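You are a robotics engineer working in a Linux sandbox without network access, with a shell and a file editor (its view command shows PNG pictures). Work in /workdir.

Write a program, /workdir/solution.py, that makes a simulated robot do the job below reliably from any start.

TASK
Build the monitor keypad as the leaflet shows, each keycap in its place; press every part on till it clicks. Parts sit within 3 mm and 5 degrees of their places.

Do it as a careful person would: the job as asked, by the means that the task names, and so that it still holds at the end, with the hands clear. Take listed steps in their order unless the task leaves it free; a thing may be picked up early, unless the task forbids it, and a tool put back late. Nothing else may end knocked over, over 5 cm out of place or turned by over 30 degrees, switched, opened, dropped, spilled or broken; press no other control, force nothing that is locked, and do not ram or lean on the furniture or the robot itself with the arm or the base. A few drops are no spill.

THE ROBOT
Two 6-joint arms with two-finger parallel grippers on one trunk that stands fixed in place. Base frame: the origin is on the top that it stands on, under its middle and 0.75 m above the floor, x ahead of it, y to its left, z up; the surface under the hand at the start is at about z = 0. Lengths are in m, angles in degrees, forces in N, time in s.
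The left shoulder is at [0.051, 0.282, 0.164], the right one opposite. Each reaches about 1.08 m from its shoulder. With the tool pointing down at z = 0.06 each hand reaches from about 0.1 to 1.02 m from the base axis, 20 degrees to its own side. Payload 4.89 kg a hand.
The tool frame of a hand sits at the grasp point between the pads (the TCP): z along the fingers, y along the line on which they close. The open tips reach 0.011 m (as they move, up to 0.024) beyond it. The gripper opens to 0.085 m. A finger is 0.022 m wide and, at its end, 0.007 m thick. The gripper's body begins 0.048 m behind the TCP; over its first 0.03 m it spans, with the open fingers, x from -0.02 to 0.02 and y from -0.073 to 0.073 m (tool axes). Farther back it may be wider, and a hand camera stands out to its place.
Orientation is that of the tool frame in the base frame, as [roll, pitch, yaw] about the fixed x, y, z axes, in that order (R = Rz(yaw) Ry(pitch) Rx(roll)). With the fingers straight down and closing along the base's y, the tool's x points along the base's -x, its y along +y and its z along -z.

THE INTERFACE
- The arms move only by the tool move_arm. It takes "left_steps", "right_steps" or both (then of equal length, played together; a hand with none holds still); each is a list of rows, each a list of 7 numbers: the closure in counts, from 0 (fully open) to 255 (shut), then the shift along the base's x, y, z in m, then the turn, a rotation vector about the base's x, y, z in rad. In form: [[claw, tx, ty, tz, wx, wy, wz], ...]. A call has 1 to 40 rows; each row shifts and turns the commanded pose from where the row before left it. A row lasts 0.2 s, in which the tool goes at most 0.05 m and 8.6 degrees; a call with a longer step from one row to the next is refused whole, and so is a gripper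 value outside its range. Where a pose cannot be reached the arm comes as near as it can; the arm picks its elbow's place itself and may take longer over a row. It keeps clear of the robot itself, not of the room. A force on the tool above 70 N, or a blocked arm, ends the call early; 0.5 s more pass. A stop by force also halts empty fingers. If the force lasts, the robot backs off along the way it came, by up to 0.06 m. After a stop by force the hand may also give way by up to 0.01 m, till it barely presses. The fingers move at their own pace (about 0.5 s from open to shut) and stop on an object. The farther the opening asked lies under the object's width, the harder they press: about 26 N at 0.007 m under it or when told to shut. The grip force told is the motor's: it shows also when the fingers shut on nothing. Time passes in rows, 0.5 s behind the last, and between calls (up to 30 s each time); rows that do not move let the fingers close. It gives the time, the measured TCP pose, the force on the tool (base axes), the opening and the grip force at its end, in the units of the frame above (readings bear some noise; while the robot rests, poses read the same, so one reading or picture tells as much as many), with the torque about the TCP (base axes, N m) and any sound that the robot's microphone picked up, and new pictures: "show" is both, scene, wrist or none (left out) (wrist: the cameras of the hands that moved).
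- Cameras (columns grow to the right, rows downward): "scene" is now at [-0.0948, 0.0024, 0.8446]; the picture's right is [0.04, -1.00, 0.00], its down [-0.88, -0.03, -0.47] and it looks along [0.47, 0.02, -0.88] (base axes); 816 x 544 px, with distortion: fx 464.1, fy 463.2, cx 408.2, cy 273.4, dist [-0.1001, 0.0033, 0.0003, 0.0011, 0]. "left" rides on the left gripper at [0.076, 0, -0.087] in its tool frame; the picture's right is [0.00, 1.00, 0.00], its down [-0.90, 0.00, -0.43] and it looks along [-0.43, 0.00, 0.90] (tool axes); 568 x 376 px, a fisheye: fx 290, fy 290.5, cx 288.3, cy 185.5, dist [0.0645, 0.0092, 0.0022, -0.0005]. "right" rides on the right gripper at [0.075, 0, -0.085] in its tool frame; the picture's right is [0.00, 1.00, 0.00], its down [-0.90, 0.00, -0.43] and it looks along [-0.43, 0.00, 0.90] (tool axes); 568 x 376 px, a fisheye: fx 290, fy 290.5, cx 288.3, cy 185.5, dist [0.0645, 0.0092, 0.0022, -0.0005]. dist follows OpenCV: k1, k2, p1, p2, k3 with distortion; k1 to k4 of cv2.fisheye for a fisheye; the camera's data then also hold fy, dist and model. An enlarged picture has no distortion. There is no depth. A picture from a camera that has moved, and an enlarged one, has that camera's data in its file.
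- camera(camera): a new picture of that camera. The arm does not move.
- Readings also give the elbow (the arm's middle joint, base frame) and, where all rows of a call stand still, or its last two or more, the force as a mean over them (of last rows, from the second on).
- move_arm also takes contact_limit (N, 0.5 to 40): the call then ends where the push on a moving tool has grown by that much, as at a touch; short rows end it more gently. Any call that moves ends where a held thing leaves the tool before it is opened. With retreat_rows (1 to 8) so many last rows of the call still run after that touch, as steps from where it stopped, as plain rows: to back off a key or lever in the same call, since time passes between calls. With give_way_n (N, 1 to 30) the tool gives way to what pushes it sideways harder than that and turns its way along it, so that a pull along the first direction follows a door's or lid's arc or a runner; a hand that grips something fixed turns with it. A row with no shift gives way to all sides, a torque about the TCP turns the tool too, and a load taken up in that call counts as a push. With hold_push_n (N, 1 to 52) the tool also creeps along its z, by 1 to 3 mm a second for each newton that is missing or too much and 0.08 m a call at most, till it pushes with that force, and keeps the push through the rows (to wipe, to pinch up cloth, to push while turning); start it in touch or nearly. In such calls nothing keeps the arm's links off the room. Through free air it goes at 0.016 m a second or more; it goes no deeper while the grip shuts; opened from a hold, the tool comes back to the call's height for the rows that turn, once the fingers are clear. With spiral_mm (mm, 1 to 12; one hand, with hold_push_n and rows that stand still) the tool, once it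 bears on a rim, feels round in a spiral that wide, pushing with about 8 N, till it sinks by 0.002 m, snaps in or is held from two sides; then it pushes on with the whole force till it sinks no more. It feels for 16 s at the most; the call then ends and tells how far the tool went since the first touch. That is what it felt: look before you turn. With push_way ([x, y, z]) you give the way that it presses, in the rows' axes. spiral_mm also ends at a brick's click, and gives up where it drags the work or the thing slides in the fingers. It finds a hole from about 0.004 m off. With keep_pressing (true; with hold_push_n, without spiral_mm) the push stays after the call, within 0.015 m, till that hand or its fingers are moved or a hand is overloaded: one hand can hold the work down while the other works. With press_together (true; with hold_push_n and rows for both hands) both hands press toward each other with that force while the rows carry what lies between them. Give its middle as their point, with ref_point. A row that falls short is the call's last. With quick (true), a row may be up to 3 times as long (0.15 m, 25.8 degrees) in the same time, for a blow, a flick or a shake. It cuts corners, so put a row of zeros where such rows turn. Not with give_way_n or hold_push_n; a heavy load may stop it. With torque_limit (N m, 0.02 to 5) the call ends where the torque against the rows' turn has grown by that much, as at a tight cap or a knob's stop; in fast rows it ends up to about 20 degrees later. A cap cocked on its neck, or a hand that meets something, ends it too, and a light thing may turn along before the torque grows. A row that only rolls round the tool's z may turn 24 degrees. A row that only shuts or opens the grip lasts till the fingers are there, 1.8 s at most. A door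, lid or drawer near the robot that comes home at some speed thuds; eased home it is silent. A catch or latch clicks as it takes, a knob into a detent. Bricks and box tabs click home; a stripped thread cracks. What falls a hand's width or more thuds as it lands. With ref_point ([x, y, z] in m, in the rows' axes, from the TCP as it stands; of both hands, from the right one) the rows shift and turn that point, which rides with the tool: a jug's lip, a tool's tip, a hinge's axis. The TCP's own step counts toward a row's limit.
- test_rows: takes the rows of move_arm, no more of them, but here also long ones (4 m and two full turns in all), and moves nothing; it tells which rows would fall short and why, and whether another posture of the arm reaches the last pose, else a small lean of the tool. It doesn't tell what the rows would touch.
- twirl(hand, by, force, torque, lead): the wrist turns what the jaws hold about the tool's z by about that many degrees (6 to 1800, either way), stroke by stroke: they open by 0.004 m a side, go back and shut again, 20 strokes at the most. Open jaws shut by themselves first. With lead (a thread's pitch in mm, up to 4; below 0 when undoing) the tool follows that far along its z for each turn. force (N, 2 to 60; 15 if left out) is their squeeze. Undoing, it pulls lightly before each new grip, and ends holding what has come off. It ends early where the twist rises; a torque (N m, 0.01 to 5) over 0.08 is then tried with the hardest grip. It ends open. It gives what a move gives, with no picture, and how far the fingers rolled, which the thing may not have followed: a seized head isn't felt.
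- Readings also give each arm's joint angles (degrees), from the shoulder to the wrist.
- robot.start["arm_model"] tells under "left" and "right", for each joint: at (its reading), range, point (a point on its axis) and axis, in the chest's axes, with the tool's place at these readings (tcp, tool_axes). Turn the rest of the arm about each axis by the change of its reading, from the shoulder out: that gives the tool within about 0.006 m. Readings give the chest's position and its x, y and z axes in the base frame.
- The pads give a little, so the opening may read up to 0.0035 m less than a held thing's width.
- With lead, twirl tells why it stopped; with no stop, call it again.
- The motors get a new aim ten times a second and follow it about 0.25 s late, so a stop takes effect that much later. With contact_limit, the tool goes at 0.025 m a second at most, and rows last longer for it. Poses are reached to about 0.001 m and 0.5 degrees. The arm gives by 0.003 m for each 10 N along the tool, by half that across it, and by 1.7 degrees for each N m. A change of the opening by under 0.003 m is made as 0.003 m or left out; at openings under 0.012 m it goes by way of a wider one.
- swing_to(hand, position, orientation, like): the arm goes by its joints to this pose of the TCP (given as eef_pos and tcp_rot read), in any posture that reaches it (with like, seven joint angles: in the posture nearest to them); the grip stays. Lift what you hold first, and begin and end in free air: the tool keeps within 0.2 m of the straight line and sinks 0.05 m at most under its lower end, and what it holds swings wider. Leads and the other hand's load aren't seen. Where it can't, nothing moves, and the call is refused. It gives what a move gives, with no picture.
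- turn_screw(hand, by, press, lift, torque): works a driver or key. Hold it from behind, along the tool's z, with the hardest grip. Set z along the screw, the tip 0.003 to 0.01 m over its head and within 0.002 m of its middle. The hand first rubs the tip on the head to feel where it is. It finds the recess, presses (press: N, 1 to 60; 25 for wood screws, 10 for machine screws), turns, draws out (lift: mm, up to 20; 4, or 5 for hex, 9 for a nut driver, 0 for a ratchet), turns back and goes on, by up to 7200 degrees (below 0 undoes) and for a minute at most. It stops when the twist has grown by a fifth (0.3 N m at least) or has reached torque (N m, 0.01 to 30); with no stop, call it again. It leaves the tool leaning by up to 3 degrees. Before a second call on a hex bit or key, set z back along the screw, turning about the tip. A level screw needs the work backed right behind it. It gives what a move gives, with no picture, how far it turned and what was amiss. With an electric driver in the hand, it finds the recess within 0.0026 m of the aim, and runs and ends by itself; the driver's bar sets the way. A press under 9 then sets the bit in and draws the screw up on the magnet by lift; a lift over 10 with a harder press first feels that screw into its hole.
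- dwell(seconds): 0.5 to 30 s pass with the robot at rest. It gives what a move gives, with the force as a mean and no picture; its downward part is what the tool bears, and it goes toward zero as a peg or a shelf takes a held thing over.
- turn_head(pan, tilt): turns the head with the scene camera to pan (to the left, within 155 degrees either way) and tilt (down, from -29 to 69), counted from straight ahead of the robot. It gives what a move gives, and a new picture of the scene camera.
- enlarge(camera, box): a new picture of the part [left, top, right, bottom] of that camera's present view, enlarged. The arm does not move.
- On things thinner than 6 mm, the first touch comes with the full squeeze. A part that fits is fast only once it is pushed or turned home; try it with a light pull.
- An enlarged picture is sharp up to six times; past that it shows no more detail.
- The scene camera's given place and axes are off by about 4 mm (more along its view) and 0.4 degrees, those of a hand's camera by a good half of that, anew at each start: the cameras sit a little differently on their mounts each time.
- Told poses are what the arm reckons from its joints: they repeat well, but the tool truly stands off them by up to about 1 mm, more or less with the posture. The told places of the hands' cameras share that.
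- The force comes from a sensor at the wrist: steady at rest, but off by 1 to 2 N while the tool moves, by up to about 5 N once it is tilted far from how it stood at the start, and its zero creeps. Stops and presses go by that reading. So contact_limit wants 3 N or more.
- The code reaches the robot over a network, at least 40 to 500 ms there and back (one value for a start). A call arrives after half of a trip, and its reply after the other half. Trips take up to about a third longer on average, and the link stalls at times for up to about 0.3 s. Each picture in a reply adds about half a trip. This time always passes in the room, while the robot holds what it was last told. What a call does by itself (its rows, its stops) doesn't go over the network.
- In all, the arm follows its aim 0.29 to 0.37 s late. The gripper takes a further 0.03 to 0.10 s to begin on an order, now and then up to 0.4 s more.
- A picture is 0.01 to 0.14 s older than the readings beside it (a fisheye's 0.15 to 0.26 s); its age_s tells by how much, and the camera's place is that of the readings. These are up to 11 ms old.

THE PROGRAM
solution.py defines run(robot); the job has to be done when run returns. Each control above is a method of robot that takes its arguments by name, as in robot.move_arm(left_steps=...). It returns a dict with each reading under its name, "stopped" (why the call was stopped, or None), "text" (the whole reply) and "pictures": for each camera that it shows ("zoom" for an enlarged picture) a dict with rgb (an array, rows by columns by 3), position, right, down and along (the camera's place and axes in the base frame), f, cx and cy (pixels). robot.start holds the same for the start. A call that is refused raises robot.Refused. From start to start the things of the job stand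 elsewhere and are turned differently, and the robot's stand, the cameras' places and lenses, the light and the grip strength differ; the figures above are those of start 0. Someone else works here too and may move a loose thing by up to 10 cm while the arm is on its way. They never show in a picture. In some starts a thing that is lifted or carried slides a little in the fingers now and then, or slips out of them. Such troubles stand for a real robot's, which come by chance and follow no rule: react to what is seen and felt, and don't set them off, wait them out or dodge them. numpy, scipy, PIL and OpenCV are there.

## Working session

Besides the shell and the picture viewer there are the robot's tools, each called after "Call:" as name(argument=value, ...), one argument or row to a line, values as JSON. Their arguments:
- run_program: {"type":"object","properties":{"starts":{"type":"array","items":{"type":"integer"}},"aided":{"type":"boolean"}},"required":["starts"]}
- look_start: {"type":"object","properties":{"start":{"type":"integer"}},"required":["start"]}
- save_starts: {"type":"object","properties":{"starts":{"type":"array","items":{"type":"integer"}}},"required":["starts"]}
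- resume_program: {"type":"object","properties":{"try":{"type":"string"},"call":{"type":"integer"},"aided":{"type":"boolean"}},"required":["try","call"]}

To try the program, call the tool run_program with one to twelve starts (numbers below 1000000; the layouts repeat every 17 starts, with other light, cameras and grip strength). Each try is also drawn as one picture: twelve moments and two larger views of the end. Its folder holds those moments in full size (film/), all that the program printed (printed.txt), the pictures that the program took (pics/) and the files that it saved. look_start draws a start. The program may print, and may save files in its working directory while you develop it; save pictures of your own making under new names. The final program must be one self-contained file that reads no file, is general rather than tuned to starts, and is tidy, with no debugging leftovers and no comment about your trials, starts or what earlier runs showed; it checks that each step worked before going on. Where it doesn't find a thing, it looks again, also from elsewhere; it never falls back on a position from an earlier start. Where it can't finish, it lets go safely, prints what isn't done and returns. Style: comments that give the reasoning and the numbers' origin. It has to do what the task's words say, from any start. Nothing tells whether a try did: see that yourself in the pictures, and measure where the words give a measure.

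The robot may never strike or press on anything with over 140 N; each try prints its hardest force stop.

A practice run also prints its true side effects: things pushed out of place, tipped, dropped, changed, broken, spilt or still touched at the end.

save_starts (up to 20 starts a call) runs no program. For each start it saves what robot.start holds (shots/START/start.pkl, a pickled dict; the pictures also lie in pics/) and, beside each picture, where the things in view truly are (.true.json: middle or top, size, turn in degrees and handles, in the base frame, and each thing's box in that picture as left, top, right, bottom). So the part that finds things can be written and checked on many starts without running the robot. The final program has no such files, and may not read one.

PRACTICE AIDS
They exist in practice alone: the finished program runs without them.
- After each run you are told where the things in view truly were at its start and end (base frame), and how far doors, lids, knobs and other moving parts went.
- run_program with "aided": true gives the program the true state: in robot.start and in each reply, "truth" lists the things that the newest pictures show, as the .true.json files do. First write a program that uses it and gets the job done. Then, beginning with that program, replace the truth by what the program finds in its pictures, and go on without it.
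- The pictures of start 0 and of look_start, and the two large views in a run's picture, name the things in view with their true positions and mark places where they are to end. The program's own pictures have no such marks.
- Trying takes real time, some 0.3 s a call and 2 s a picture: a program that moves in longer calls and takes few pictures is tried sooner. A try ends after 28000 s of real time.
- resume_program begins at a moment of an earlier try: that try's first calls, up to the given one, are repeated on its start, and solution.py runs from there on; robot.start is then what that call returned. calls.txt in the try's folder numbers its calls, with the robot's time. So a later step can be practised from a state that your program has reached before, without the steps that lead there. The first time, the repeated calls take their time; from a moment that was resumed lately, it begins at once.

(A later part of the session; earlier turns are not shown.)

View /workdir/runs/002_start0/pics/001_zoom.png

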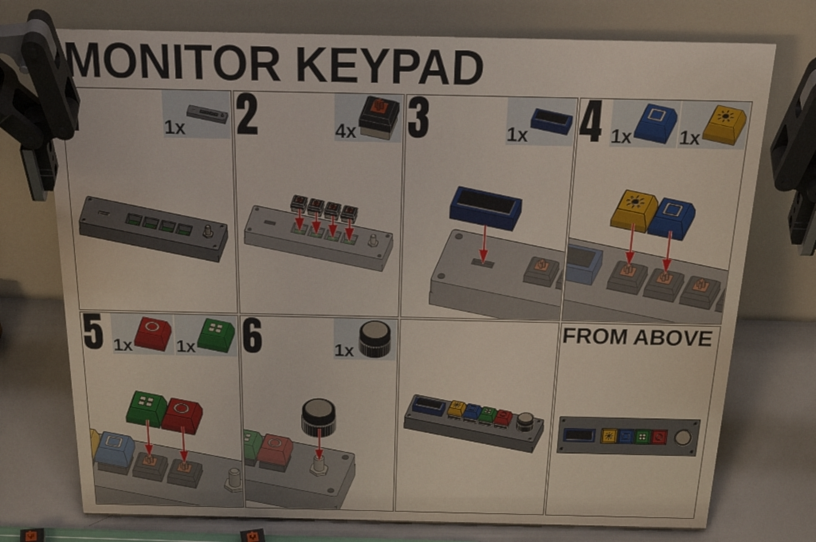

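View /workdir/runs/002_start0/pics/002_zoom.png

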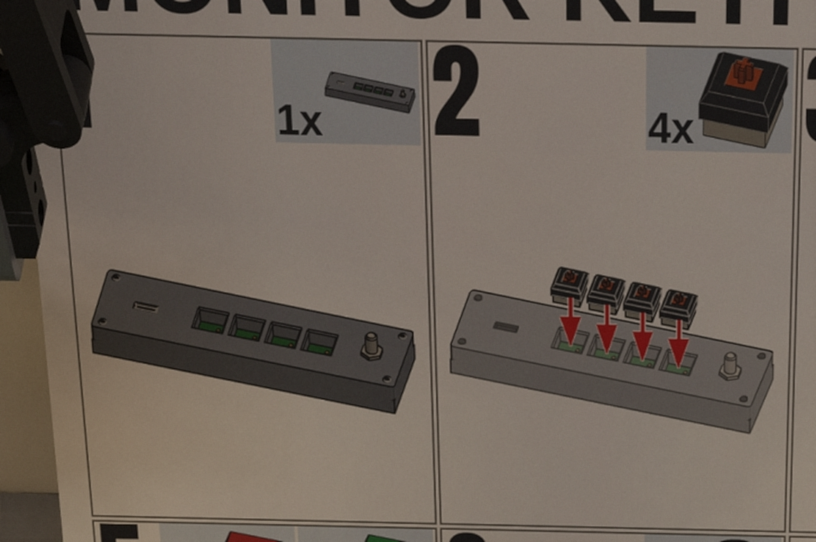

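View /workdir/runs/002_start0/pics/003_zoom.png

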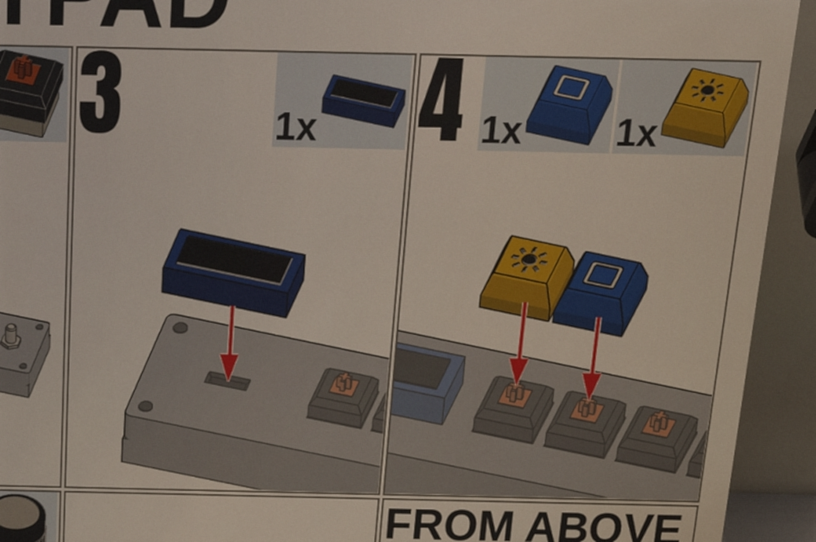

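View /workdir/runs/002_start0/pics/005_zoom.png

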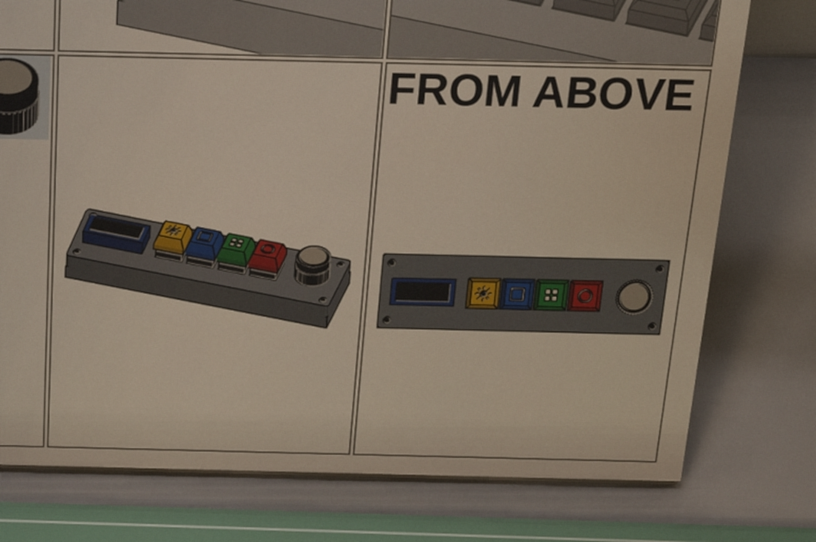

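View /workdir/runs/002_start0/pics/006_zoom.png

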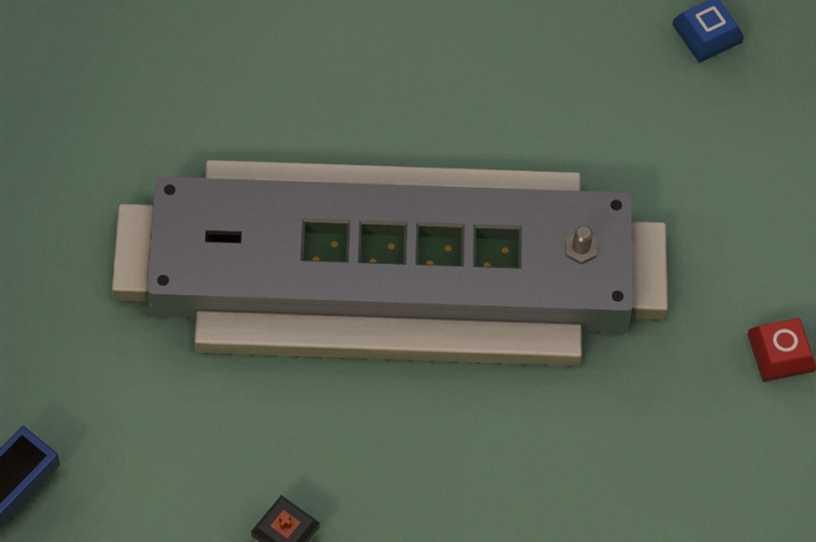

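View /workdir/runs/002_start0/pics/007_zoom.png

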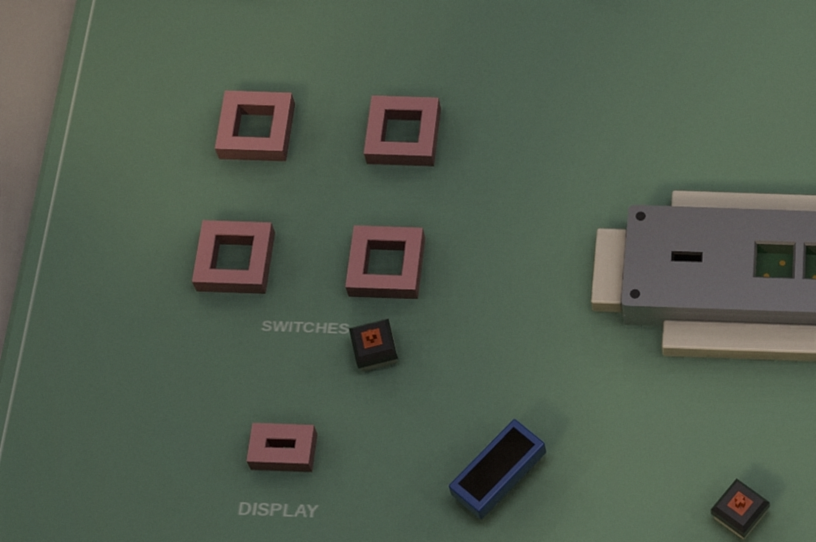

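View /workdir/runs/002_start0/pics/008_zoom.png

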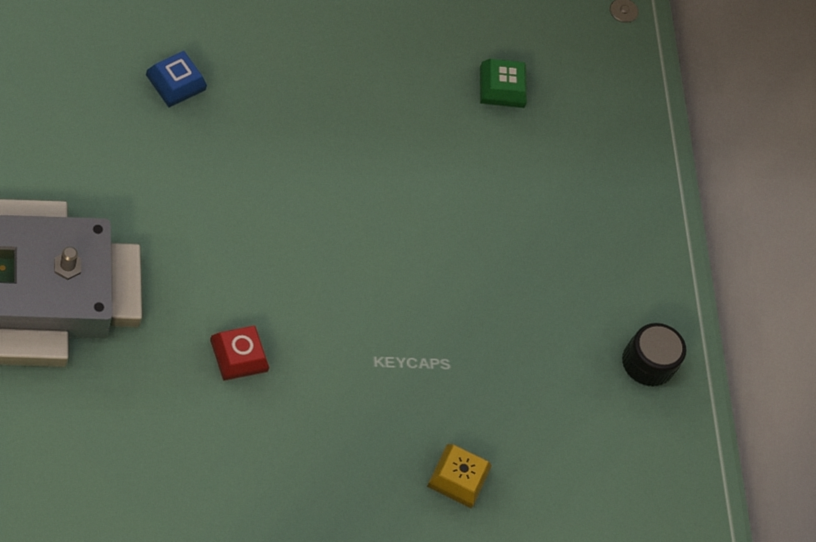

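```bash
cd /workdir; cat > /tmp/m.py <<'EOF'
import pickle, json, numpy as np, cv2
ims=[]
for s in range(17):
    d=pickle.load(open(f'shots/{s}/start.pkl','rb'))
    p=d['pictures']['scene']
    im=p['rgb'][30:400,200:640].copy()
    cv2.putText(im,str(s),(5,25),0,0.9,(255,255,0),2)
    ims.append(im)
    t=json.load(open(f'shots/{s}/pics/000_scene.true.json'))['things']
    print(s, np.round(p['position'],3), d['head pan, tilt'], d['left_eef_pos'], d['right_eef_pos'], d['chest position'])
    print('   ', '; '.join(f"{x['name'].replace('black ','').replace(' keycap','').replace('key switch','sw')} {x['centre']} {x.get('yaw')}" for x in t if any(k in x['name'] for k in('switch','keycap','display','knob','case','leaflet'))))
ims.append(np.zeros_like(ims[0]))
for k in range(3):
    g=np.vstack([np.hstack(ims[k*6+r*3:k*6+r*3+3]) for r in range(2)])
    cv2.imwrite(f'/tmp/g{k}.png',g[...,::-1])
EOF
python3 /tmp/m.py
```

```text
0 [-0.095  0.002  0.845] [2.1, 61.7] [0.5468, 0.2537, 0.2553] [0.5036, -0.2468, 0.2732] [0.0, 0.0002, 0.1641]
    sw [0.472, 0.247, 0.015] 97.0; sw [0.477, 0.101, 0.015] -78.0; sw [0.229, 0.026, 0.015] -125.0; sw [0.291, 0.17, 0.015] 18.0; yellow [0.253, -0.217, 0.012] -117.0; blue [0.425, -0.115, 0.012] 30.0; green [0.428, -0.25, 0.012] -95.0; red [0.301, -0.136, 0.012] -76.0; blue display module [0.24, 0.117, 0.015] -38.0; volume knob [0.304, -0.295, 0.015] -38.0; leaflet [0.6, 0.009, 0.133] -89.0; grey keypad case [0.328, -0.005, 0.022] -90.0
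1 [-0.095 -0.004  0.844] [-3.9, 62.0] [0.5557, 0.0776, 0.2578] [0.5413, -0.3431, 0.3467] [-0.0001, 0.0, 0.1641]
    sw [0.414, 0.246, 0.015] 111.0; sw [0.379, -0.062, 0.015] 45.0; sw [0.249, -0.1, 0.015] 103.0; sw [0.446, -0.065, 0.015] -100.0; yellow [0.248, -0.268, 0.012] -16.0; blue [0.283, 0.061, 0.012] 158.0; green [0.413, -0.314, 0.012] 135.0; red [0.337, -0.205, 0.012] 149.0; blue display module [0.249, 0.012, 0.015] 54.0; volume knob [0.287, -0.297, 0.015] -71.0; leaflet [0.596, -0.055, 0.133] -90.0; grey keypad case [0.328, -0.055, 0.022] -90.0
2 [-0.094 -0.008  0.845] [-6.9, 61.1] [0.5438, 0.1355, 0.3227] [0.6198, -0.3363, 0.3044] [0.0001, 0.0, 0.1637]
    sw [0.53, 0.251, 0.015] -11.0; sw [0.45, 0.052, 0.015] -171.0; sw [0.229, 0.175, 0.015] 8.0; sw [0.469, 0.111, 0.015] 2.0; yellow [0.292, -0.229, 0.012] -17.0; blue [0.458, 0.013, 0.012] 19.0; green [0.512, -0.263, 0.012] -42.0; red [0.425, -0.096, 0.012] -48.0; blue display module [0.234, -0.13, 0.015] -133.0; volume knob [0.332, -0.308, 0.015] 137.0; leaflet [0.646, -0.005, 0.133] -90.0; grey keypad case [0.378, -0.005, 0.022] -90.0
3 [-0.084 -0.01   0.857] [-7.6, 51.4] [0.5283, 0.1876, 0.3096] [0.6215, -0.3914, 0.3407] [-0.0001, 0.0001, 0.1638]
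    sw [0.374, 0.305, 0.015] 159.0; sw [0.515, 0.185, 0.015] 1.0; sw [0.294, -0.089, 0.015] 164.0; sw [0.521, -0.055, 0.015] -13.0; yellow [0.377, -0.263, 0.012] 95.0; blue [0.464, 0.051, 0.012] -160.0; green [0.435, -0.308, 0.012] -138.0; red [0.477, -0.198, 0.012] 89.0; blue display module [0.278, 0.031, 0.015] 81.0; volume knob [0.331, -0.258, 0.015] 164.0; leaflet [0.646, -0.005, 0.133] -90.0; grey keypad case [0.378, -0.005, 0.022] -90.0
4 [-0.092  0.003  0.848] [2.3, 58.9] [0.5381, 0.1581, 0.3264] [0.601, -0.3224, 0.3039] [-0.0001, 0.0, 0.1642]
    sw [0.428, 0.334, 0.007] -117.0; sw [0.512, -0.047, 0.015] 46.0; sw [0.307, 0.022, 0.015] 118.0; sw [0.517, 0.132, 0.015] -75.0; yellow [0.314, -0.206, 0.012] 107.0; blue [0.471, 0.022, 0.012] -101.0; green [0.404, -0.274, 0.012] -43.0; red [0.434, -0.128, 0.012] 92.0; blue display module [0.309, 0.074, 0.015] 86.0; volume knob [0.332, -0.273, 0.015] 10.0; leaflet [0.646, -0.005, 0.133] -90.0; grey keypad case [0.378, -0.005, 0.022] -90.0
5 [-0.093  0.014  0.848] [11.7, 59.1] [0.536, 0.1662, 0.3551] [0.5211, -0.2074, 0.2891] [0.0001, -0.0001, 0.164]
    sw [0.332, 0.36, 0.015] 130.0; sw [0.408, 0.039, 0.015] 177.0; sw [0.28, -0.013, 0.015] -26.0; sw [0.381, 0.109, 0.015] -2.0; yellow [0.278, -0.271, 0.012] -173.0; blue [0.314, -0.072, 0.012] -173.0; green [0.344, -0.196, 0.012] 37.0; red [0.422, -0.106, 0.012] -174.0; blue display module [0.206, 0.005, 0.015] 29.0; volume knob [0.291, -0.222, 0.015] -59.0; leaflet [0.596, 0.045, 0.133] -90.0; grey keypad case [0.328, 0.045, 0.022] -90.0
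6 [-0.099 -0.     0.841] [-0.5, 65.1] [0.5609, 0.2906, 0.3432] [0.5997, -0.1031, 0.285] [0.0001, 0.0001, 0.1641]
    sw [0.355, 0.377, 0.008] -147.0; sw [0.434, 0.216, 0.015] -56.0; sw [0.194, 0.214, 0.015] -54.0; sw [0.402, 0.044, 0.015] -97.0; yellow [0.276, -0.156, 0.012] 55.0; blue [0.43, 0.132, 0.012] -151.0; green [0.333, -0.272, 0.012] -82.0; red [0.368, -0.172, 0.012] 156.0; blue display module [0.222, 0.086, 0.015] -97.0; volume knob [0.287, -0.217, 0.015] -31.0; leaflet [0.596, 0.045, 0.133] -90.0; grey keypad case [0.328, 0.045, 0.022] -90.0
7 [-0.094 -0.003  0.846] [-2.8, 60.6] [0.5442, 0.1358, 0.2913] [0.4691, -0.3079, 0.3391] [0.0001, 0.0001, 0.1639]
    sw [0.474, 0.258, 0.015] -155.0; sw [0.498, -0.019, 0.015] 57.0; sw [0.32, 0.145, 0.015] 134.0; sw [0.526, -0.057, 0.015] 81.0; yellow [0.371, -0.312, 0.012] 93.0; blue [0.458, -0.157, 0.012] -149.0; green [0.485, -0.3, 0.012] 87.0; red [0.43, 0.127, 0.012] 42.0; blue display module [0.261, 0.003, 0.015] -109.0; volume knob [0.325, -0.238, 0.015] -103.0; leaflet [0.646, -0.005, 0.133] -90.0; grey keypad case [0.378, -0.005, 0.022] -90.0
8 [-0.101 -0.012  0.84 ] [-12.0, 65.7] [0.5292, 0.1878, 0.3267] [0.5083, -0.2375, 0.3419] [0.0002, -0.0002, 0.1641]
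    sw [0.308, 0.261, 0.015] -107.0; sw [0.427, 0.116, 0.015] -175.0; sw [0.161, 0.152, 0.015] -174.0; sw [0.387, 0.189, 0.015] 111.0; yellow [0.226, -0.284, 0.012] 86.0; blue [0.243, -0.162, 0.012] 159.0; green [0.327, -0.333, 0.009] -44.0; red [0.422, -0.211, 0.012] -107.0; blue display module [0.218, 0.033, 0.015] -34.0; volume knob [0.274, -0.304, 0.015] -161.0; leaflet [0.549, 0.009, 0.133] -90.0; grey keypad case [0.278, -0.005, 0.022] -90.0
9 [-0.102 -0.006  0.838] [-6.0, 67.4] [0.5459, 0.3521, 0.3247] [0.5317, -0.1788, 0.262] [0.0001, 0.0001, 0.164]
    sw [0.409, 0.304, 0.015] 161.0; sw [0.379, 0.001, 0.015] 2.0; sw [0.124, 0.234, 0.015] -126.0; sw [0.412, 0.009, 0.015] 119.0; yellow [0.225, -0.201, 0.012] -83.0; blue [0.413, -0.052, 0.012] 91.0; green [0.317, -0.256, 0.012] 111.0; red [0.293, 0.155, 0.012] -157.0; blue display module [0.157, 0.083, 0.015] 112.0; volume knob [0.274, -0.253, 0.015] -96.0; leaflet [0.546, 0.045, 0.133] -90.0
10 [-0.094 -0.007  0.846] [-5.8, 60.5] [0.5551, 0.2465, 0.2542] [0.5143, -0.2243, 0.3524] [0.0, -0.0, 0.1641]
    sw [0.448, 0.248, 0.015] -101.0; sw [0.296, 0.185, 0.015] -116.0; sw [0.218, 0.149, 0.015] 95.0; sw [0.43, 0.031, 0.015] -43.0; yellow [0.29, -0.304, 0.012] -57.0; blue [0.397, -0.097, 0.012] -178.0; green [0.43, -0.278, 0.012] -33.0; red [0.435, -0.182, 0.012] -65.0; blue display module [0.22, 0.209, 0.015] 47.0; volume knob [0.268, -0.212, 0.015] -54.0; leaflet [0.596, -0.005, 0.133] -90.0; grey keypad case [0.328, -0.005, 0.022] -90.0
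11 [-0.095 -0.002  0.844] [-1.8, 62.2] [0.6042, 0.1471, 0.3123] [0.618, -0.389, 0.3279] [-0.0, 0.0002, 0.1639]
    sw [0.294, 0.275, 0.008] -23.0; sw [0.445, -0.025, 0.015] -150.0; sw [0.259, 0.08, 0.015] -178.0; sw [0.421, 0.011, 0.015] -72.0; yellow [0.251, -0.3, 0.012] -135.0; blue [0.369, 0.081, 0.012] -167.0; green [0.43, -0.278, 0.012] 46.0; red [0.304, 0.068, 0.012] 62.0; blue display module [0.234, -0.039, 0.015] -173.0; volume knob [0.301, -0.333, 0.015] 78.0; leaflet [0.598, -0.031, 0.133] -89.0
12 [-0.097  0.009  0.843] [8.4, 62.8] [0.5224, 0.2044, 0.3156] [0.5965, -0.1985, 0.2471] [0.0, -0.0002, 0.164]
    sw [0.305, 0.333, 0.015] -68.0; sw [0.304, 0.192, 0.015] 22.0; sw [0.222, 0.143, 0.015] -80.0; sw [0.379, 0.132, 0.015] 61.0; yellow [0.262, -0.178, 0.012] 163.0; blue [0.377, 0.049, 0.012] -1.0; green [0.376, -0.271, 0.012] 134.0; red [0.475, 0.063, 0.012] 26.0; blue display module [0.261, 0.004, 0.015] 117.0; volume knob [0.239, -0.231, 0.015] 105.0; leaflet [0.596, 0.045, 0.133] -90.0; grey keypad case [0.328, 0.045, 0.022] -90.0
13 [-0.096 -0.011  0.844] [-9.8, 62.5] [0.5455, 0.1303, 0.2799] [0.6374, -0.4254, 0.3277] [0.0, 0.0, 0.1638]
    sw [0.357, 0.252, 0.015] -156.0; sw [0.492, -0.016, 0.015] 100.0; sw [0.259, 0.132, 0.015] 94.0; sw [0.418, 0.19, 0.017] 69.0; yellow [0.321, -0.317, 0.012] 164.0; blue [0.437, -0.093, 0.012] 25.0; green [0.424, -0.266, 0.012] -46.0; red [0.375, -0.223, 0.012] -173.0; blue display module [0.292, -0.025, 0.015] 42.0; volume knob [0.294, -0.272, 0.015] 81.0; leaflet [0.646, -0.005, 0.133] -90.0; grey keypad case [0.378, -0.005, 0.022] -90.0
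14 [-0.1   -0.021  0.843] [-19.5, 63.0] [0.5302, 0.1836, 0.3339] [0.5161, -0.22, 0.2647] [0.0001, 0.0, 0.1641]
    sw [0.372, 0.226, 0.015] -11.0; sw [0.327, 0.141, 0.015] -105.0; sw [0.216, 0.031, 0.015] -73.0; sw [0.236, 0.115, 0.015] 43.0; yellow [0.195, -0.27, 0.012] 16.0; blue [0.266, -0.159, 0.012] -172.0; green [0.309, -0.271, 0.012] -72.0; red [0.398, -0.177, 0.012] -31.0; blue display module [0.203, 0.156, 0.015] 88.0; volume knob [0.244, -0.249, 0.015] 123.0; leaflet [0.546, -0.005, 0.133] -90.0; grey keypad case [0.278, -0.005, 0.022] -90.0
15 [-0.097 -0.003  0.842] [-3.1, 63.7] [0.5509, 0.1073, 0.2986] [0.5767, -0.4262, 0.2554] [-0.0001, -0.0, 0.164]
    sw [0.31, 0.309, 0.015] 55.0; sw [0.382, -0.01, 0.015] -66.0; sw [0.171, -0.043, 0.015] 10.0; sw [0.407, 0.202, 0.015] 90.0; yellow [0.192, -0.228, 0.012] 109.0; blue [0.344, 0.127, 0.012] -36.0; green [0.417, -0.274, 0.012] 123.0; red [0.368, -0.141, 0.012] 50.0; blue display module [0.225, -0.077, 0.015] 108.0; volume knob [0.24, -0.259, 0.015] 6.0; leaflet [0.546, -0.005, 0.133] -90.0; grey keypad case [0.278, -0.005, 0.022] -90.0
16 [-0.095 -0.003  0.844] [-2.6, 62.2] [0.5406, 0.2661, 0.2927] [0.6215, -0.2055, 0.2873] [0.0, -0.0001, 0.1641]
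    sw [0.351, 0.281, 0.015] 64.0; sw [0.365, 0.114, 0.015] -2.0; sw [0.322, 0.132, 0.015] 112.0; sw [0.407, 0.109, 0.015] -88.0; yellow [0.364, -0.225, 0.012] -66.0; blue [0.44, -0.134, 0.012] 34.0; green [0.395, -0.283, 0.012] 169.0; red [0.37, -0.152, 0.012] 80.0; blue display module [0.231, 0.189, 0.015] -11.0; volume knob [0.314, -0.278, 0.015] 176.0; leaflet [0.646, -0.005, 0.133] -90.0; grey keypad case [0.378, -0.005, 0.022] -90.0
```

View /tmp/g0.png

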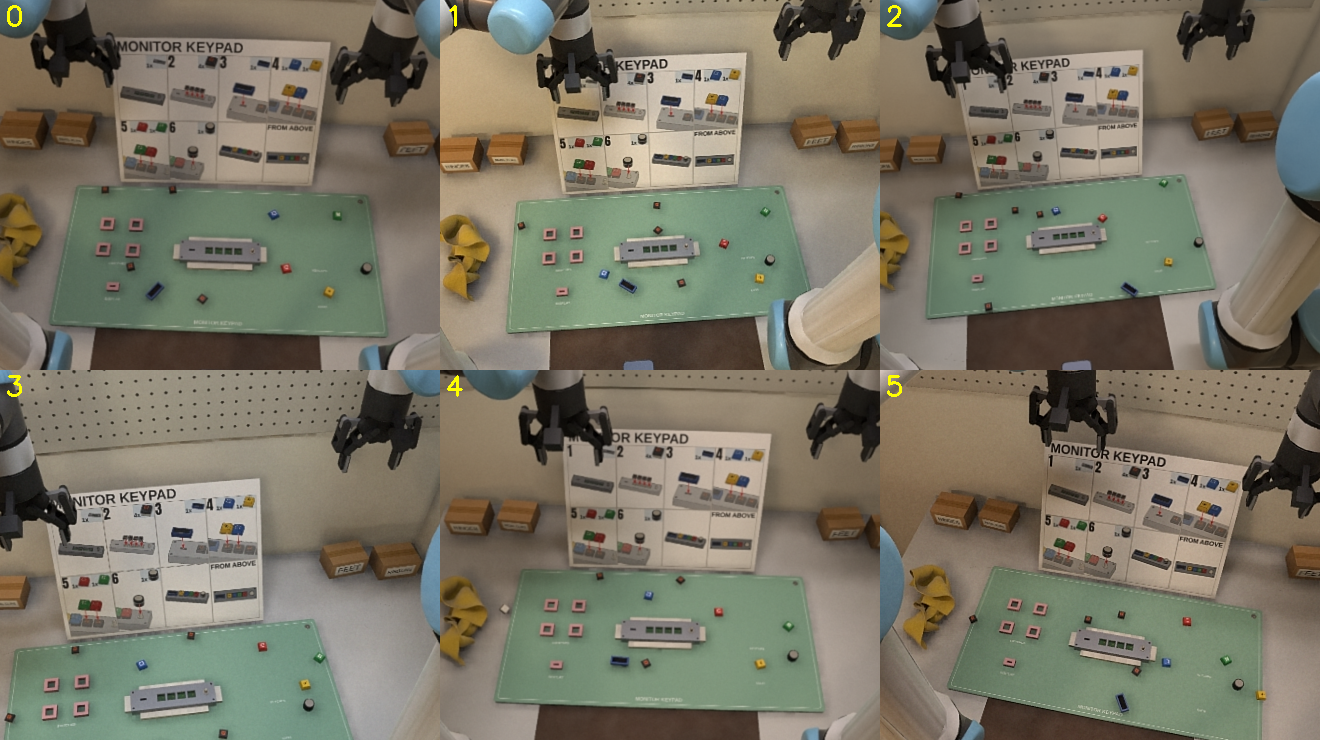

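View /tmp/g1.png

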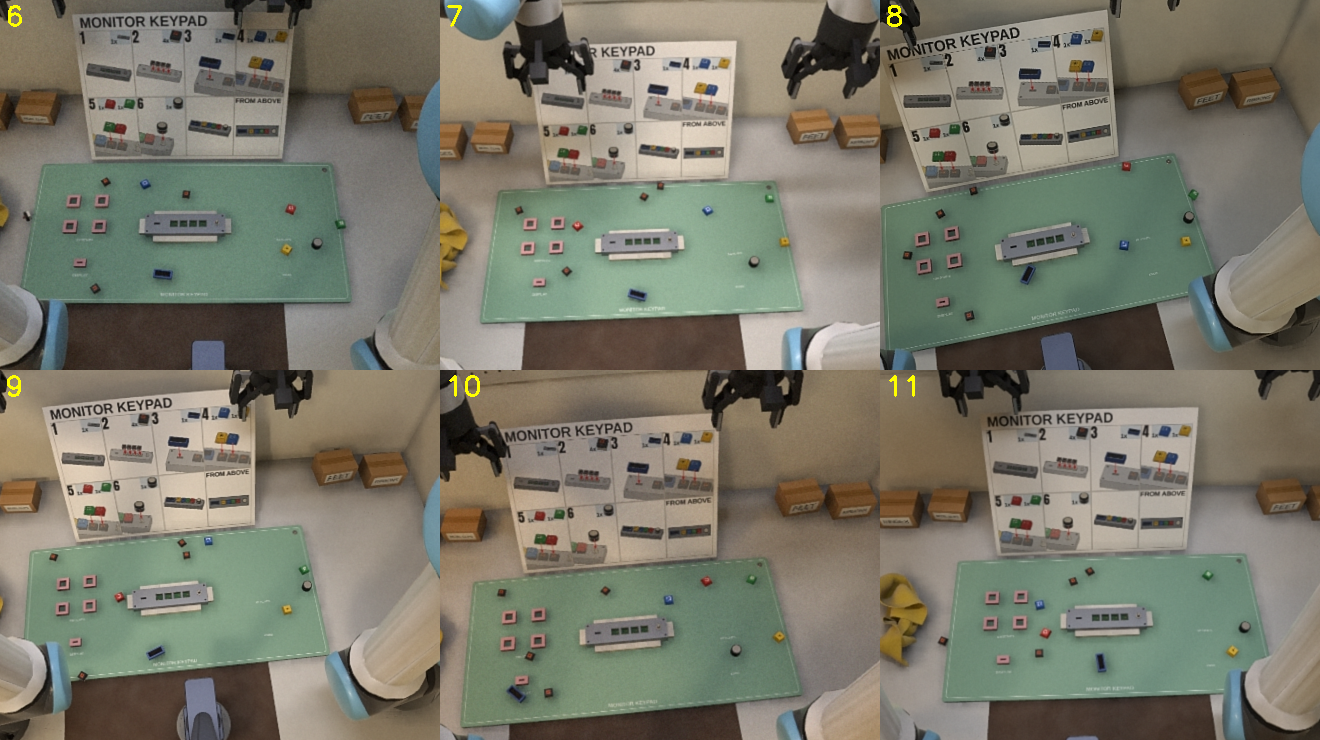

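View /tmp/g2.png

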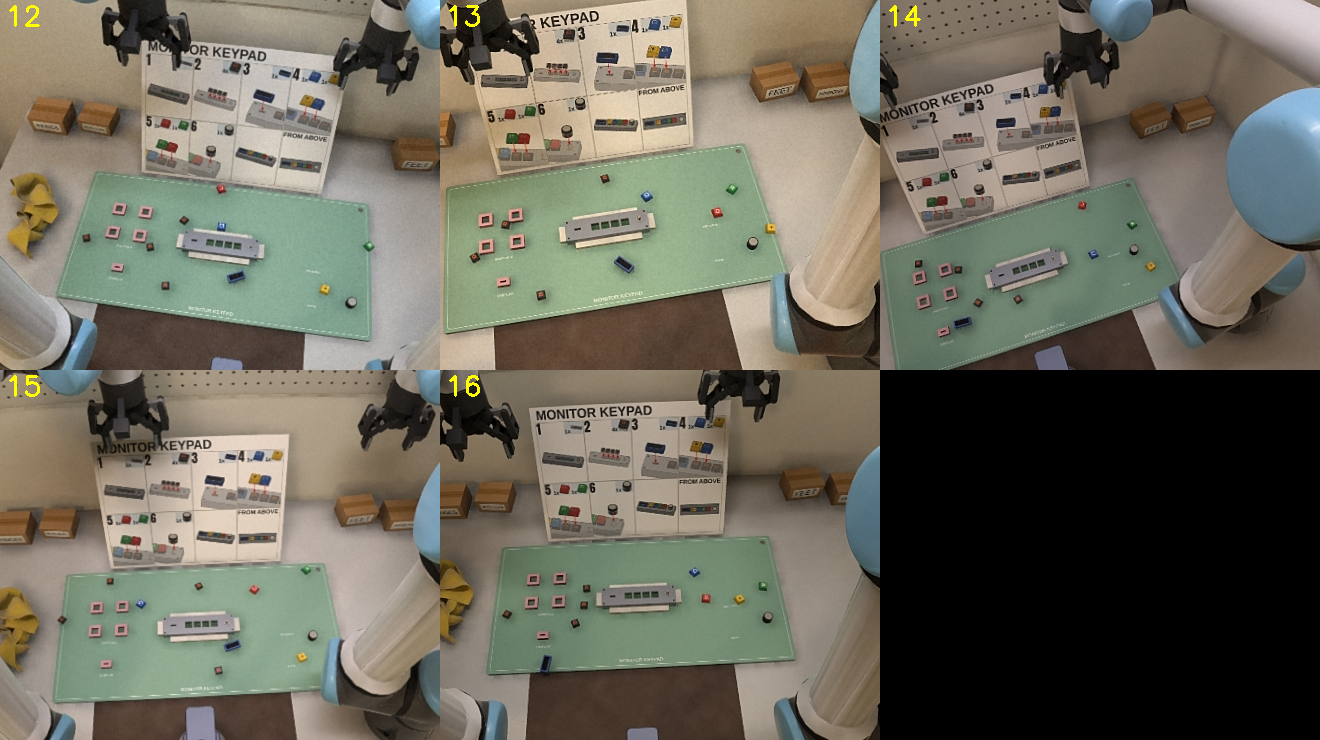

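```bash
cd /workdir; cat > /tmp/m.py <<'EOF'
import pickle, json, numpy as np, cv2
for s in range(17):
    t=json.load(open(f'shots/{s}/pics/000_scene.true.json'))['things']
    for x in t:
        if any(k in x['name'] for k in('switch','keycap','display','knob','case')):
            if x.get('tilt',0)!=0 or abs(x['foot_top_z'][0]-0.007)>0.0005: print(s,x)
    print(s,[ (x['name'],x['centre'],x['size'],x['foot_top_z']) for x in t if 'leaflet' in x['name']], [x['name'] for x in t if not any(k in x['name'] for k in('switch','keycap','display','knob','case','leaflet','carton','cloth'))])
EOF
python3 /tmp/m.py
cat > solution.py <<'EOF'
import numpy as np, pickle, cv2
def proj(p, X):
    d=np.array(X)-p['position']; x=d@p['right']/(d@p['along']); y=d@p['down']/(d@p['along'])
    k=p['dist']; r2=x*x+y*y; s=1+k[0]*r2+k[1]*r2*r2
    return p['f']*x*s+p['cx'], p['fy']*y*s+p['cy']
def run(robot):
    s = robot.start
    p=s['pictures']['scene']
    print({k:v for k,v in p.items() if k!='rgb'})
    for t in s['truth']:
        if any(k in t['name'] for k in('switch','keycap','display','knob')) and (t.get('tilt',0)>3):
            u,v=proj(p,t['centre'])
            robot.enlarge(camera='scene', box=[int(u-45),int(v-30),int(u+45),int(v+30)])
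            print(t)
    L=[t for t in s['truth'] if t['name']=='leaflet'][0]
    u,v=proj(p,L['centre'])
    robot.enlarge(camera='scene', box=[max(0,int(u-130)),max(0,int(v-85)),int(u+130),int(v+85)])
EOF
```

```text
0 [('leaflet', [0.6, 0.009, 0.133], [0.42, 0.193, 0.265], [0.0, 0.265])] []
1 [('leaflet', [0.596, -0.055, 0.133], [0.42, 0.193, 0.265], [0.0, 0.265])] ['green kit board']
2 [('leaflet', [0.646, -0.005, 0.133], [0.42, 0.193, 0.265], [0.0, 0.265])] ['green kit board']
3 [('leaflet', [0.646, -0.005, 0.133], [0.42, 0.193, 0.265], [0.0, 0.265])] ['green kit board']
4 {'name': 'black key switch', 'centre': [0.428, 0.334, 0.007], 'size': [0.016, 0.016, 0.016], 'yaw': -117.0, 'tilt': 140, 'foot_top_z': [-0.004, 0.018], 'box': [259, 264, 269, 274]}
4 [('leaflet', [0.646, -0.005, 0.133], [0.42, 0.193, 0.265], [0.0, 0.265])] ['green kit board']
5 [('leaflet', [0.596, 0.045, 0.133], [0.42, 0.193, 0.265], [0.0, 0.265])] ['green kit board']
6 {'name': 'black key switch', 'centre': [0.355, 0.377, 0.008], 'size': [0.016, 0.016, 0.016], 'yaw': -147.0, 'tilt': 81, 'foot_top_z': [-0.001, 0.017], 'box': [223, 241, 232, 252]}
6 [('leaflet', [0.596, 0.045, 0.133], [0.42, 0.193, 0.265], [0.0, 0.265])] ['green kit board']
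7 [('leaflet', [0.646, -0.005, 0.133], [0.42, 0.193, 0.265], [0.0, 0.265])] ['green kit board']
8 {'name': 'green keycap', 'centre': [0.327, -0.333, 0.009], 'size': [0.018, 0.018, 0.01], 'yaw': -44.0, 'tilt': 22, 'foot_top_z': [0.0, 0.018], 'box': [508, 219, 519, 231]}
8 [('leaflet', [0.549, 0.009, 0.133], [0.42, 0.193, 0.265], [0.0, 0.265])] []
9 [('leaflet', [0.546, 0.045, 0.133], [0.42, 0.193, 0.265], [0.0, 0.265])] []
10 [('leaflet', [0.596, -0.005, 0.133], [0.42, 0.193, 0.265], [0.0, 0.265])] []
11 {'name': 'black key switch', 'centre': [0.294, 0.275, 0.008], 'size': [0.016, 0.016, 0.016], 'yaw': -23.0, 'tilt': 0, 'foot_top_z': [0.0, 0.016], 'box': [257, 296, 268, 306]}
11 [('leaflet', [0.598, -0.031, 0.133], [0.42, 0.193, 0.265], [0.0, 0.265])] []
12 [('leaflet', [0.596, 0.045, 0.133], [0.42, 0.193, 0.265], [0.0, 0.265])] ['green kit board']
13 {'name': 'black key switch', 'centre': [0.418, 0.19, 0.017], 'size': [0.016, 0.016, 0.016], 'yaw': 69.0, 'tilt': 10, 'foot_top_z': [0.007, 0.027], 'box': [261, 250, 271, 260]}
13 [('leaflet', [0.646, -0.005, 0.133], [0.42, 0.193, 0.265], [0.0, 0.265])] ['green kit board']
14 [('leaflet', [0.546, -0.005, 0.133], [0.42, 0.193, 0.265], [0.0, 0.265])] ['green kit board']
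15 [('leaflet', [0.546, -0.005, 0.133], [0.42, 0.193, 0.265], [0.0, 0.265])] ['green kit board']
16 [('leaflet', [0.646, -0.005, 0.133], [0.42, 0.193, 0.265], [0.0, 0.265])] []
```

Call:
run_program(
  starts=[4,6,8,13],
  aided=true,
)

```text
start 4: the program ran to its end; ended at 0 s after 2 calls; force stops 0; side effects: none; picture: runs/003_start4/film.png
truly, at the start (base frame, m): black key switch middle [0.428, 0.334, 0.007], turned -117.0 degrees; black key switch middle [0.512, -0.047, 0.015], turned 46.0 degrees; black key switch middle [0.307, 0.022, 0.015], turned 118.0 degrees; black key switch middle [0.517, 0.132, 0.015], turned -75.0 degrees; yellow keycap middle [0.314, -0.206, 0.012], turned 107.0 degrees; blue keycap middle [0.471, 0.022, 0.012], turned -101.0 degrees; green keycap middle [0.404, -0.274, 0.012], turned -43.0 degrees; red keycap middle [0.434, -0.128, 0.012], turned 92.0 degrees; blue display module middle [0.309, 0.074, 0.015], turned 86.0 degrees; black volume knob middle [0.332, -0.273, 0.015], turned 10.0 degrees; leaflet middle [0.646, -0.005, 0.133], turned -90.0 degrees; feet carton middle [0.688, -0.435, 0.025], turned -83.0 degrees; ribbons carton middle [0.668, -0.555, 0.025], turned -88.0 degrees; grey keypad case middle [0.378, -0.005, 0.022], turned -90.0 degrees; bezel clips carton middle [0.688, 0.345, 0.021], turned -96.0 degrees; green kit board middle [0.378, -0.005, 0.008], turned -90.0 degrees
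truly, at the end (base frame, m): black key switch middle [0.428, 0.334, 0.007], turned -117.0 degrees; black key switch middle [0.512, -0.047, 0.015], turned 46.0 degrees; black key switch middle [0.307, 0.022, 0.015], turned 118.0 degrees; black key switch middle [0.517, 0.132, 0.015], turned -75.0 degrees; yellow keycap middle [0.314, -0.206, 0.012], turned 107.0 degrees; blue keycap middle [0.471, 0.022, 0.012], turned -101.0 degrees; green keycap middle [0.404, -0.274, 0.012], turned -43.0 degrees; red keycap middle [0.434, -0.128, 0.012], turned 92.0 degrees; blue display module middle [0.309, 0.074, 0.015], turned 86.0 degrees; black volume knob middle [0.332, -0.273, 0.015], turned 10.0 degrees; leaflet middle [0.646, -0.005, 0.133], turned -90.0 degrees; feet carton middle [0.688, -0.435, 0.025], turned -83.0 degrees; ribbons carton middle [0.668, -0.555, 0.025], turned -88.0 degrees; grey keypad case middle [0.378, -0.005, 0.022], turned -90.0 degrees; bezel clips carton middle [0.688, 0.345, 0.021], turned -96.0 degrees; green kit board middle [0.378, -0.005, 0.008], turned -90.0 degrees
{'position': array([-0.0915,  0.0027,  0.8478]), 'right': array([ 0.0412, -0.9992,  0.    ]), 'down': array([-0.8554, -0.0352, -0.5167]), 'along': array([ 0.5162,  0.0213, -0.8562]), 'f': 465.0, 'cx': 408.2, 'cy': 273.4, 'fy': 464.0, 'dist': array([-0.1001,  0.0033,  0.0003,  0.0011,  0.    ]), 'model': 'radial', 'age_s': 0.102}
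{'name': 'black key switch', 'centre': [0.428, 0.334, 0.007], 'size': [0.016, 0.016, 0.016], 'yaw': -117.0, 'tilt': 140, 'foot_top_z': [-0.004, 0.018]}

start 6: the program ran to its end; ended at 1 s after 2 calls; force stops 0; side effects: none; picture: runs/003_start6/film.png
truly, at the start (base frame, m): black key switch middle [0.355, 0.377, 0.008], turned -147.0 degrees; black key switch middle [0.434, 0.216, 0.015], turned -56.0 degrees; black key switch middle [0.194, 0.214, 0.015], turned -54.0 degrees; black key switch middle [0.402, 0.044, 0.015], turned -97.0 degrees; yellow keycap middle [0.276, -0.156, 0.012], turned 55.0 degrees; blue keycap middle [0.43, 0.132, 0.012], turned -151.0 degrees; green keycap middle [0.333, -0.272, 0.012], turned -82.0 degrees; red keycap middle [0.368, -0.172, 0.012], turned 156.0 degrees; blue display module middle [0.222, 0.086, 0.015], turned -97.0 degrees; black volume knob middle [0.287, -0.217, 0.015], turned -31.0 degrees; leaflet middle [0.596, 0.045, 0.133], turned -90.0 degrees; bezel clips carton middle [0.638, 0.395, 0.021], turned -96.0 degrees; feet carton middle [0.638, -0.385, 0.025], turned -83.0 degrees; hinges carton middle [0.628, 0.515, 0.026], turned -93.0 degrees; grey keypad case middle [0.328, 0.045, 0.022], turned -90.0 degrees; green kit board middle [0.328, 0.045, 0.008], turned -90.0 degrees
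truly, at the end (base frame, m): black key switch middle [0.355, 0.377, 0.008], turned -147.0 degrees; black key switch middle [0.434, 0.216, 0.015], turned -56.0 degrees; black key switch middle [0.194, 0.214, 0.015], turned -54.0 degrees; black key switch middle [0.402, 0.044, 0.015], turned -97.0 degrees; yellow keycap middle [0.276, -0.156, 0.012], turned 55.0 degrees; blue keycap middle [0.43, 0.132, 0.012], turned -151.0 degrees; green keycap middle [0.333, -0.272, 0.012], turned -82.0 degrees; red keycap middle [0.368, -0.172, 0.012], turned 156.0 degrees; blue display module middle [0.222, 0.086, 0.015], turned -97.0 degrees; black volume knob middle [0.287, -0.217, 0.015], turned -31.0 degrees; leaflet middle [0.596, 0.045, 0.133], turned -90.0 degrees; bezel clips carton middle [0.638, 0.395, 0.021], turned -96.0 degrees; feet carton middle [0.638, -0.385, 0.025], turned -83.0 degrees; hinges carton middle [0.628, 0.515, 0.026], turned -93.0 degrees; grey keypad case middle [0.328, 0.045, 0.022], turned -90.0 degrees; green kit board middle [0.328, 0.045, 0.008], turned -90.0 degrees
{'position': array([-9.880e-02, -5.000e-04,  8.408e-01]), 'right': array([-0.0079, -1.    ,  0.    ]), 'down': array([-0.9068,  0.0072, -0.4215]), 'along': array([ 0.4215, -0.0033, -0.9068]), 'f': 458.9, 'cx': 408.2, 'cy': 273.4, 'fy': 457.9, 'dist': array([-0.1001,  0.0033,  0.0003,  0.0011,  0.    ]), 'model': 'radial', 'age_s': 0.05}
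{'name': 'black key switch', 'centre': [0.355, 0.377, 0.008], 'size': [0.016, 0.016, 0.016], 'yaw': -147.0, 'tilt': 81, 'foot_top_z': [-0.001, 0.017]}

start 8: the program ran to its end; ended at 1 s after 2 calls; force stops 0; side effects: none; picture: runs/003_start8/film.png
truly, at the start (base frame, m): black key switch middle [0.308, 0.261, 0.015], turned -107.0 degrees; black key switch middle [0.427, 0.116, 0.015], turned -175.0 degrees; black key switch middle [0.161, 0.152, 0.015], turned -174.0 degrees; black key switch middle [0.387, 0.189, 0.015], turned 111.0 degrees; yellow keycap middle [0.226, -0.284, 0.012], turned 86.0 degrees; blue keycap middle [0.243, -0.162, 0.012], turned 159.0 degrees; green keycap middle [0.327, -0.333, 0.009], turned -44.0 degrees; red keycap middle [0.422, -0.211, 0.012], turned -107.0 degrees; blue display module middle [0.218, 0.033, 0.015], turned -34.0 degrees; black volume knob middle [0.274, -0.304, 0.015], turned -161.0 degrees; leaflet middle [0.549, 0.009, 0.133], turned -90.0 degrees; bezel clips carton middle [0.588, 0.345, 0.021], turned -96.0 degrees; feet carton middle [0.588, -0.435, 0.025], turned -83.0 degrees; hinges carton middle [0.578, 0.465, 0.026], turned -93.0 degrees; grey keypad case middle [0.278, -0.005, 0.022], turned -90.0 degrees; yellow cloth middle [0.304, 0.422, 0.022], its own corners [[0.194, 0.391, 0.001], [0.318, 0.385, 0.001], [0.348, 0.502, 0.001], [0.275, 0.368, 0.022]], 18% lying open
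truly, at the end (base frame, m): black key switch middle [0.308, 0.261, 0.015], turned -107.0 degrees; black key switch middle [0.427, 0.116, 0.015], turned -175.0 degrees; black key switch middle [0.161, 0.152, 0.015], turned -174.0 degrees; black key switch middle [0.387, 0.189, 0.015], turned 111.0 degrees; yellow keycap middle [0.226, -0.284, 0.012], turned 86.0 degrees; blue keycap middle [0.243, -0.162, 0.012], turned 159.0 degrees; green keycap middle [0.327, -0.333, 0.009], turned -44.0 degrees; red keycap middle [0.422, -0.211, 0.012], turned -107.0 degrees; blue display module middle [0.218, 0.033, 0.015], turned -34.0 degrees; black volume knob middle [0.274, -0.304, 0.015], turned -161.0 degrees; leaflet middle [0.549, 0.009, 0.133], turned -90.0 degrees; bezel clips carton middle [0.588, 0.345, 0.021], turned -96.0 degrees; feet carton middle [0.588, -0.435, 0.025], turned -83.0 degrees; hinges carton middle [0.578, 0.465, 0.026], turned -93.0 degrees; grey keypad case middle [0.278, -0.005, 0.022], turned -90.0 degrees; yellow cloth middle [0.304, 0.422, 0.022], its own corners [[0.194, 0.391, 0.001], [0.318, 0.385, 0.001], [0.348, 0.502, 0.001], [0.275, 0.368, 0.022]], 18% lying open
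{'position': array([-0.101 , -0.0125,  0.8401]), 'right': array([-0.2084, -0.9781,  0.    ]), 'down': array([-0.8917,  0.19  , -0.4108]), 'along': array([ 0.4018, -0.0856, -0.9117]), 'f': 460.1, 'cx': 408.2, 'cy': 273.4, 'fy': 459.2, 'dist': array([-0.1001,  0.0033,  0.0003,  0.0011,  0.    ]), 'model': 'radial', 'age_s': 0.031}
{'name': 'green keycap', 'centre': [0.327, -0.333, 0.009], 'size': [0.018, 0.018, 0.01], 'yaw': -44.0, 'tilt': 22, 'foot_top_z': [0.0, 0.018]}

start 13: the program ran to its end; ended at 0 s after 2 calls; force stops 0; side effects: none; picture: runs/003_start13/film.png
truly, at the start (base frame, m): black key switch middle [0.357, 0.252, 0.015], turned -156.0 degrees; black key switch middle [0.492, -0.016, 0.015], turned 100.0 degrees; black key switch middle [0.259, 0.132, 0.015], turned 94.0 degrees; black key switch middle [0.418, 0.19, 0.017], turned 69.0 degrees; yellow keycap middle [0.321, -0.317, 0.012], turned 164.0 degrees; blue keycap middle [0.437, -0.093, 0.012], turned 25.0 degrees; green keycap middle [0.424, -0.266, 0.012], turned -46.0 degrees; red keycap middle [0.375, -0.223, 0.012], turned -173.0 degrees; blue display module middle [0.292, -0.025, 0.015], turned 42.0 degrees; black volume knob middle [0.294, -0.272, 0.015], turned 81.0 degrees; leaflet middle [0.646, -0.005, 0.133], turned -90.0 degrees; feet carton middle [0.688, -0.435, 0.025], turned -83.0 degrees; ribbons carton middle [0.668, -0.555, 0.025], turned -88.0 degrees; grey keypad case middle [0.378, -0.005, 0.022], turned -90.0 degrees; green kit board middle [0.378, -0.005, 0.008], turned -90.0 degrees; bezel clips carton middle [0.688, 0.345, 0.021], turned -96.0 degrees
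truly, at the end (base frame, m): black key switch middle [0.357, 0.252, 0.015], turned -156.0 degrees; black key switch middle [0.492, -0.016, 0.015], turned 100.0 degrees; black key switch middle [0.259, 0.132, 0.015], turned 94.0 degrees; black key switch middle [0.418, 0.19, 0.017], turned 69.0 degrees; yellow keycap middle [0.321, -0.317, 0.012], turned 164.0 degrees; blue keycap middle [0.437, -0.093, 0.012], turned 25.0 degrees; green keycap middle [0.424, -0.266, 0.012], turned -46.0 degrees; red keycap middle [0.375, -0.223, 0.012], turned -173.0 degrees; blue display module middle [0.292, -0.025, 0.015], turned 42.0 degrees; black volume knob middle [0.294, -0.272, 0.015], turned 81.0 degrees; leaflet middle [0.646, -0.005, 0.133], turned -90.0 degrees; feet carton middle [0.688, -0.435, 0.025], turned -83.0 degrees; ribbons carton middle [0.668, -0.555, 0.025], turned -88.0 degrees; grey keypad case middle [0.378, -0.005, 0.022], turned -90.0 degrees; green kit board middle [0.378, -0.005, 0.008], turned -90.0 degrees; bezel clips carton middle [0.688, 0.345, 0.021], turned -96.0 degrees
{'position': array([-0.0965, -0.0109,  0.8437]), 'right': array([-0.1703, -0.9854,  0.    ]), 'down': array([-0.8738,  0.151 , -0.4623]), 'along': array([ 0.4555, -0.0787, -0.8867]), 'f': 492.0, 'cx': 408.2, 'cy': 273.4, 'fy': 491.0, 'dist': array([-0.1001,  0.0033,  0.0003,  0.0011,  0.    ]), 'model': 'radial', 'age_s': 0.02}
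{'name': 'black key switch', 'centre': [0.418, 0.19, 0.017], 'size': [0.016, 0.016, 0.016], 'yaw': 69.0, 'tilt': 10, 'foot_top_z': [0.007, 0.027]}
```

```bash
cd /workdir; cat > /tmp/grid.py <<'EOF'
import sys, cv2, numpy as np
# usage: grid.py out cols scale files...
out,cols,sc=sys.argv[1],int(sys.argv[2]),float(sys.argv[3]); ims=[cv2.imread(f) for f in sys.argv[4:]]
ims=[cv2.resize(i,None,fx=sc,fy=sc,interpolation=cv2.INTER_AREA if sc<1 else cv2.INTER_CUBIC) for i in ims]
h=max(i.shape[0] for i in ims); w=max(i.shape[1] for i in ims)
rows=-(-len(ims)//cols); G=np.zeros((rows*h,cols*w,3),np.uint8)
for k,i in enumerate(ims):
    G[k//cols*h:k//cols*h+i.shape[0],k%cols*w:k%cols*w+i.shape[1]]=i
    cv2.putText(G,sys.argv[4+k].split('/')[-1][:-4],(k%cols*w+3,k//cols*h+12),0,0.4,(0,255,255),1)
cv2.imwrite(out,G)
EOF
mkdir -p tools; cp /tmp/grid.py tools/; python3 tools/grid.py /tmp/a.png 2 0.75 runs/003_start{4,6,8,13}/pics/001_zoom.png;  python3 tools/grid.py /tmp/b.png 2 0.75 runs/003_start{4,6,8,13}/pics/002_zoom.png
```

```text
(no output)
```

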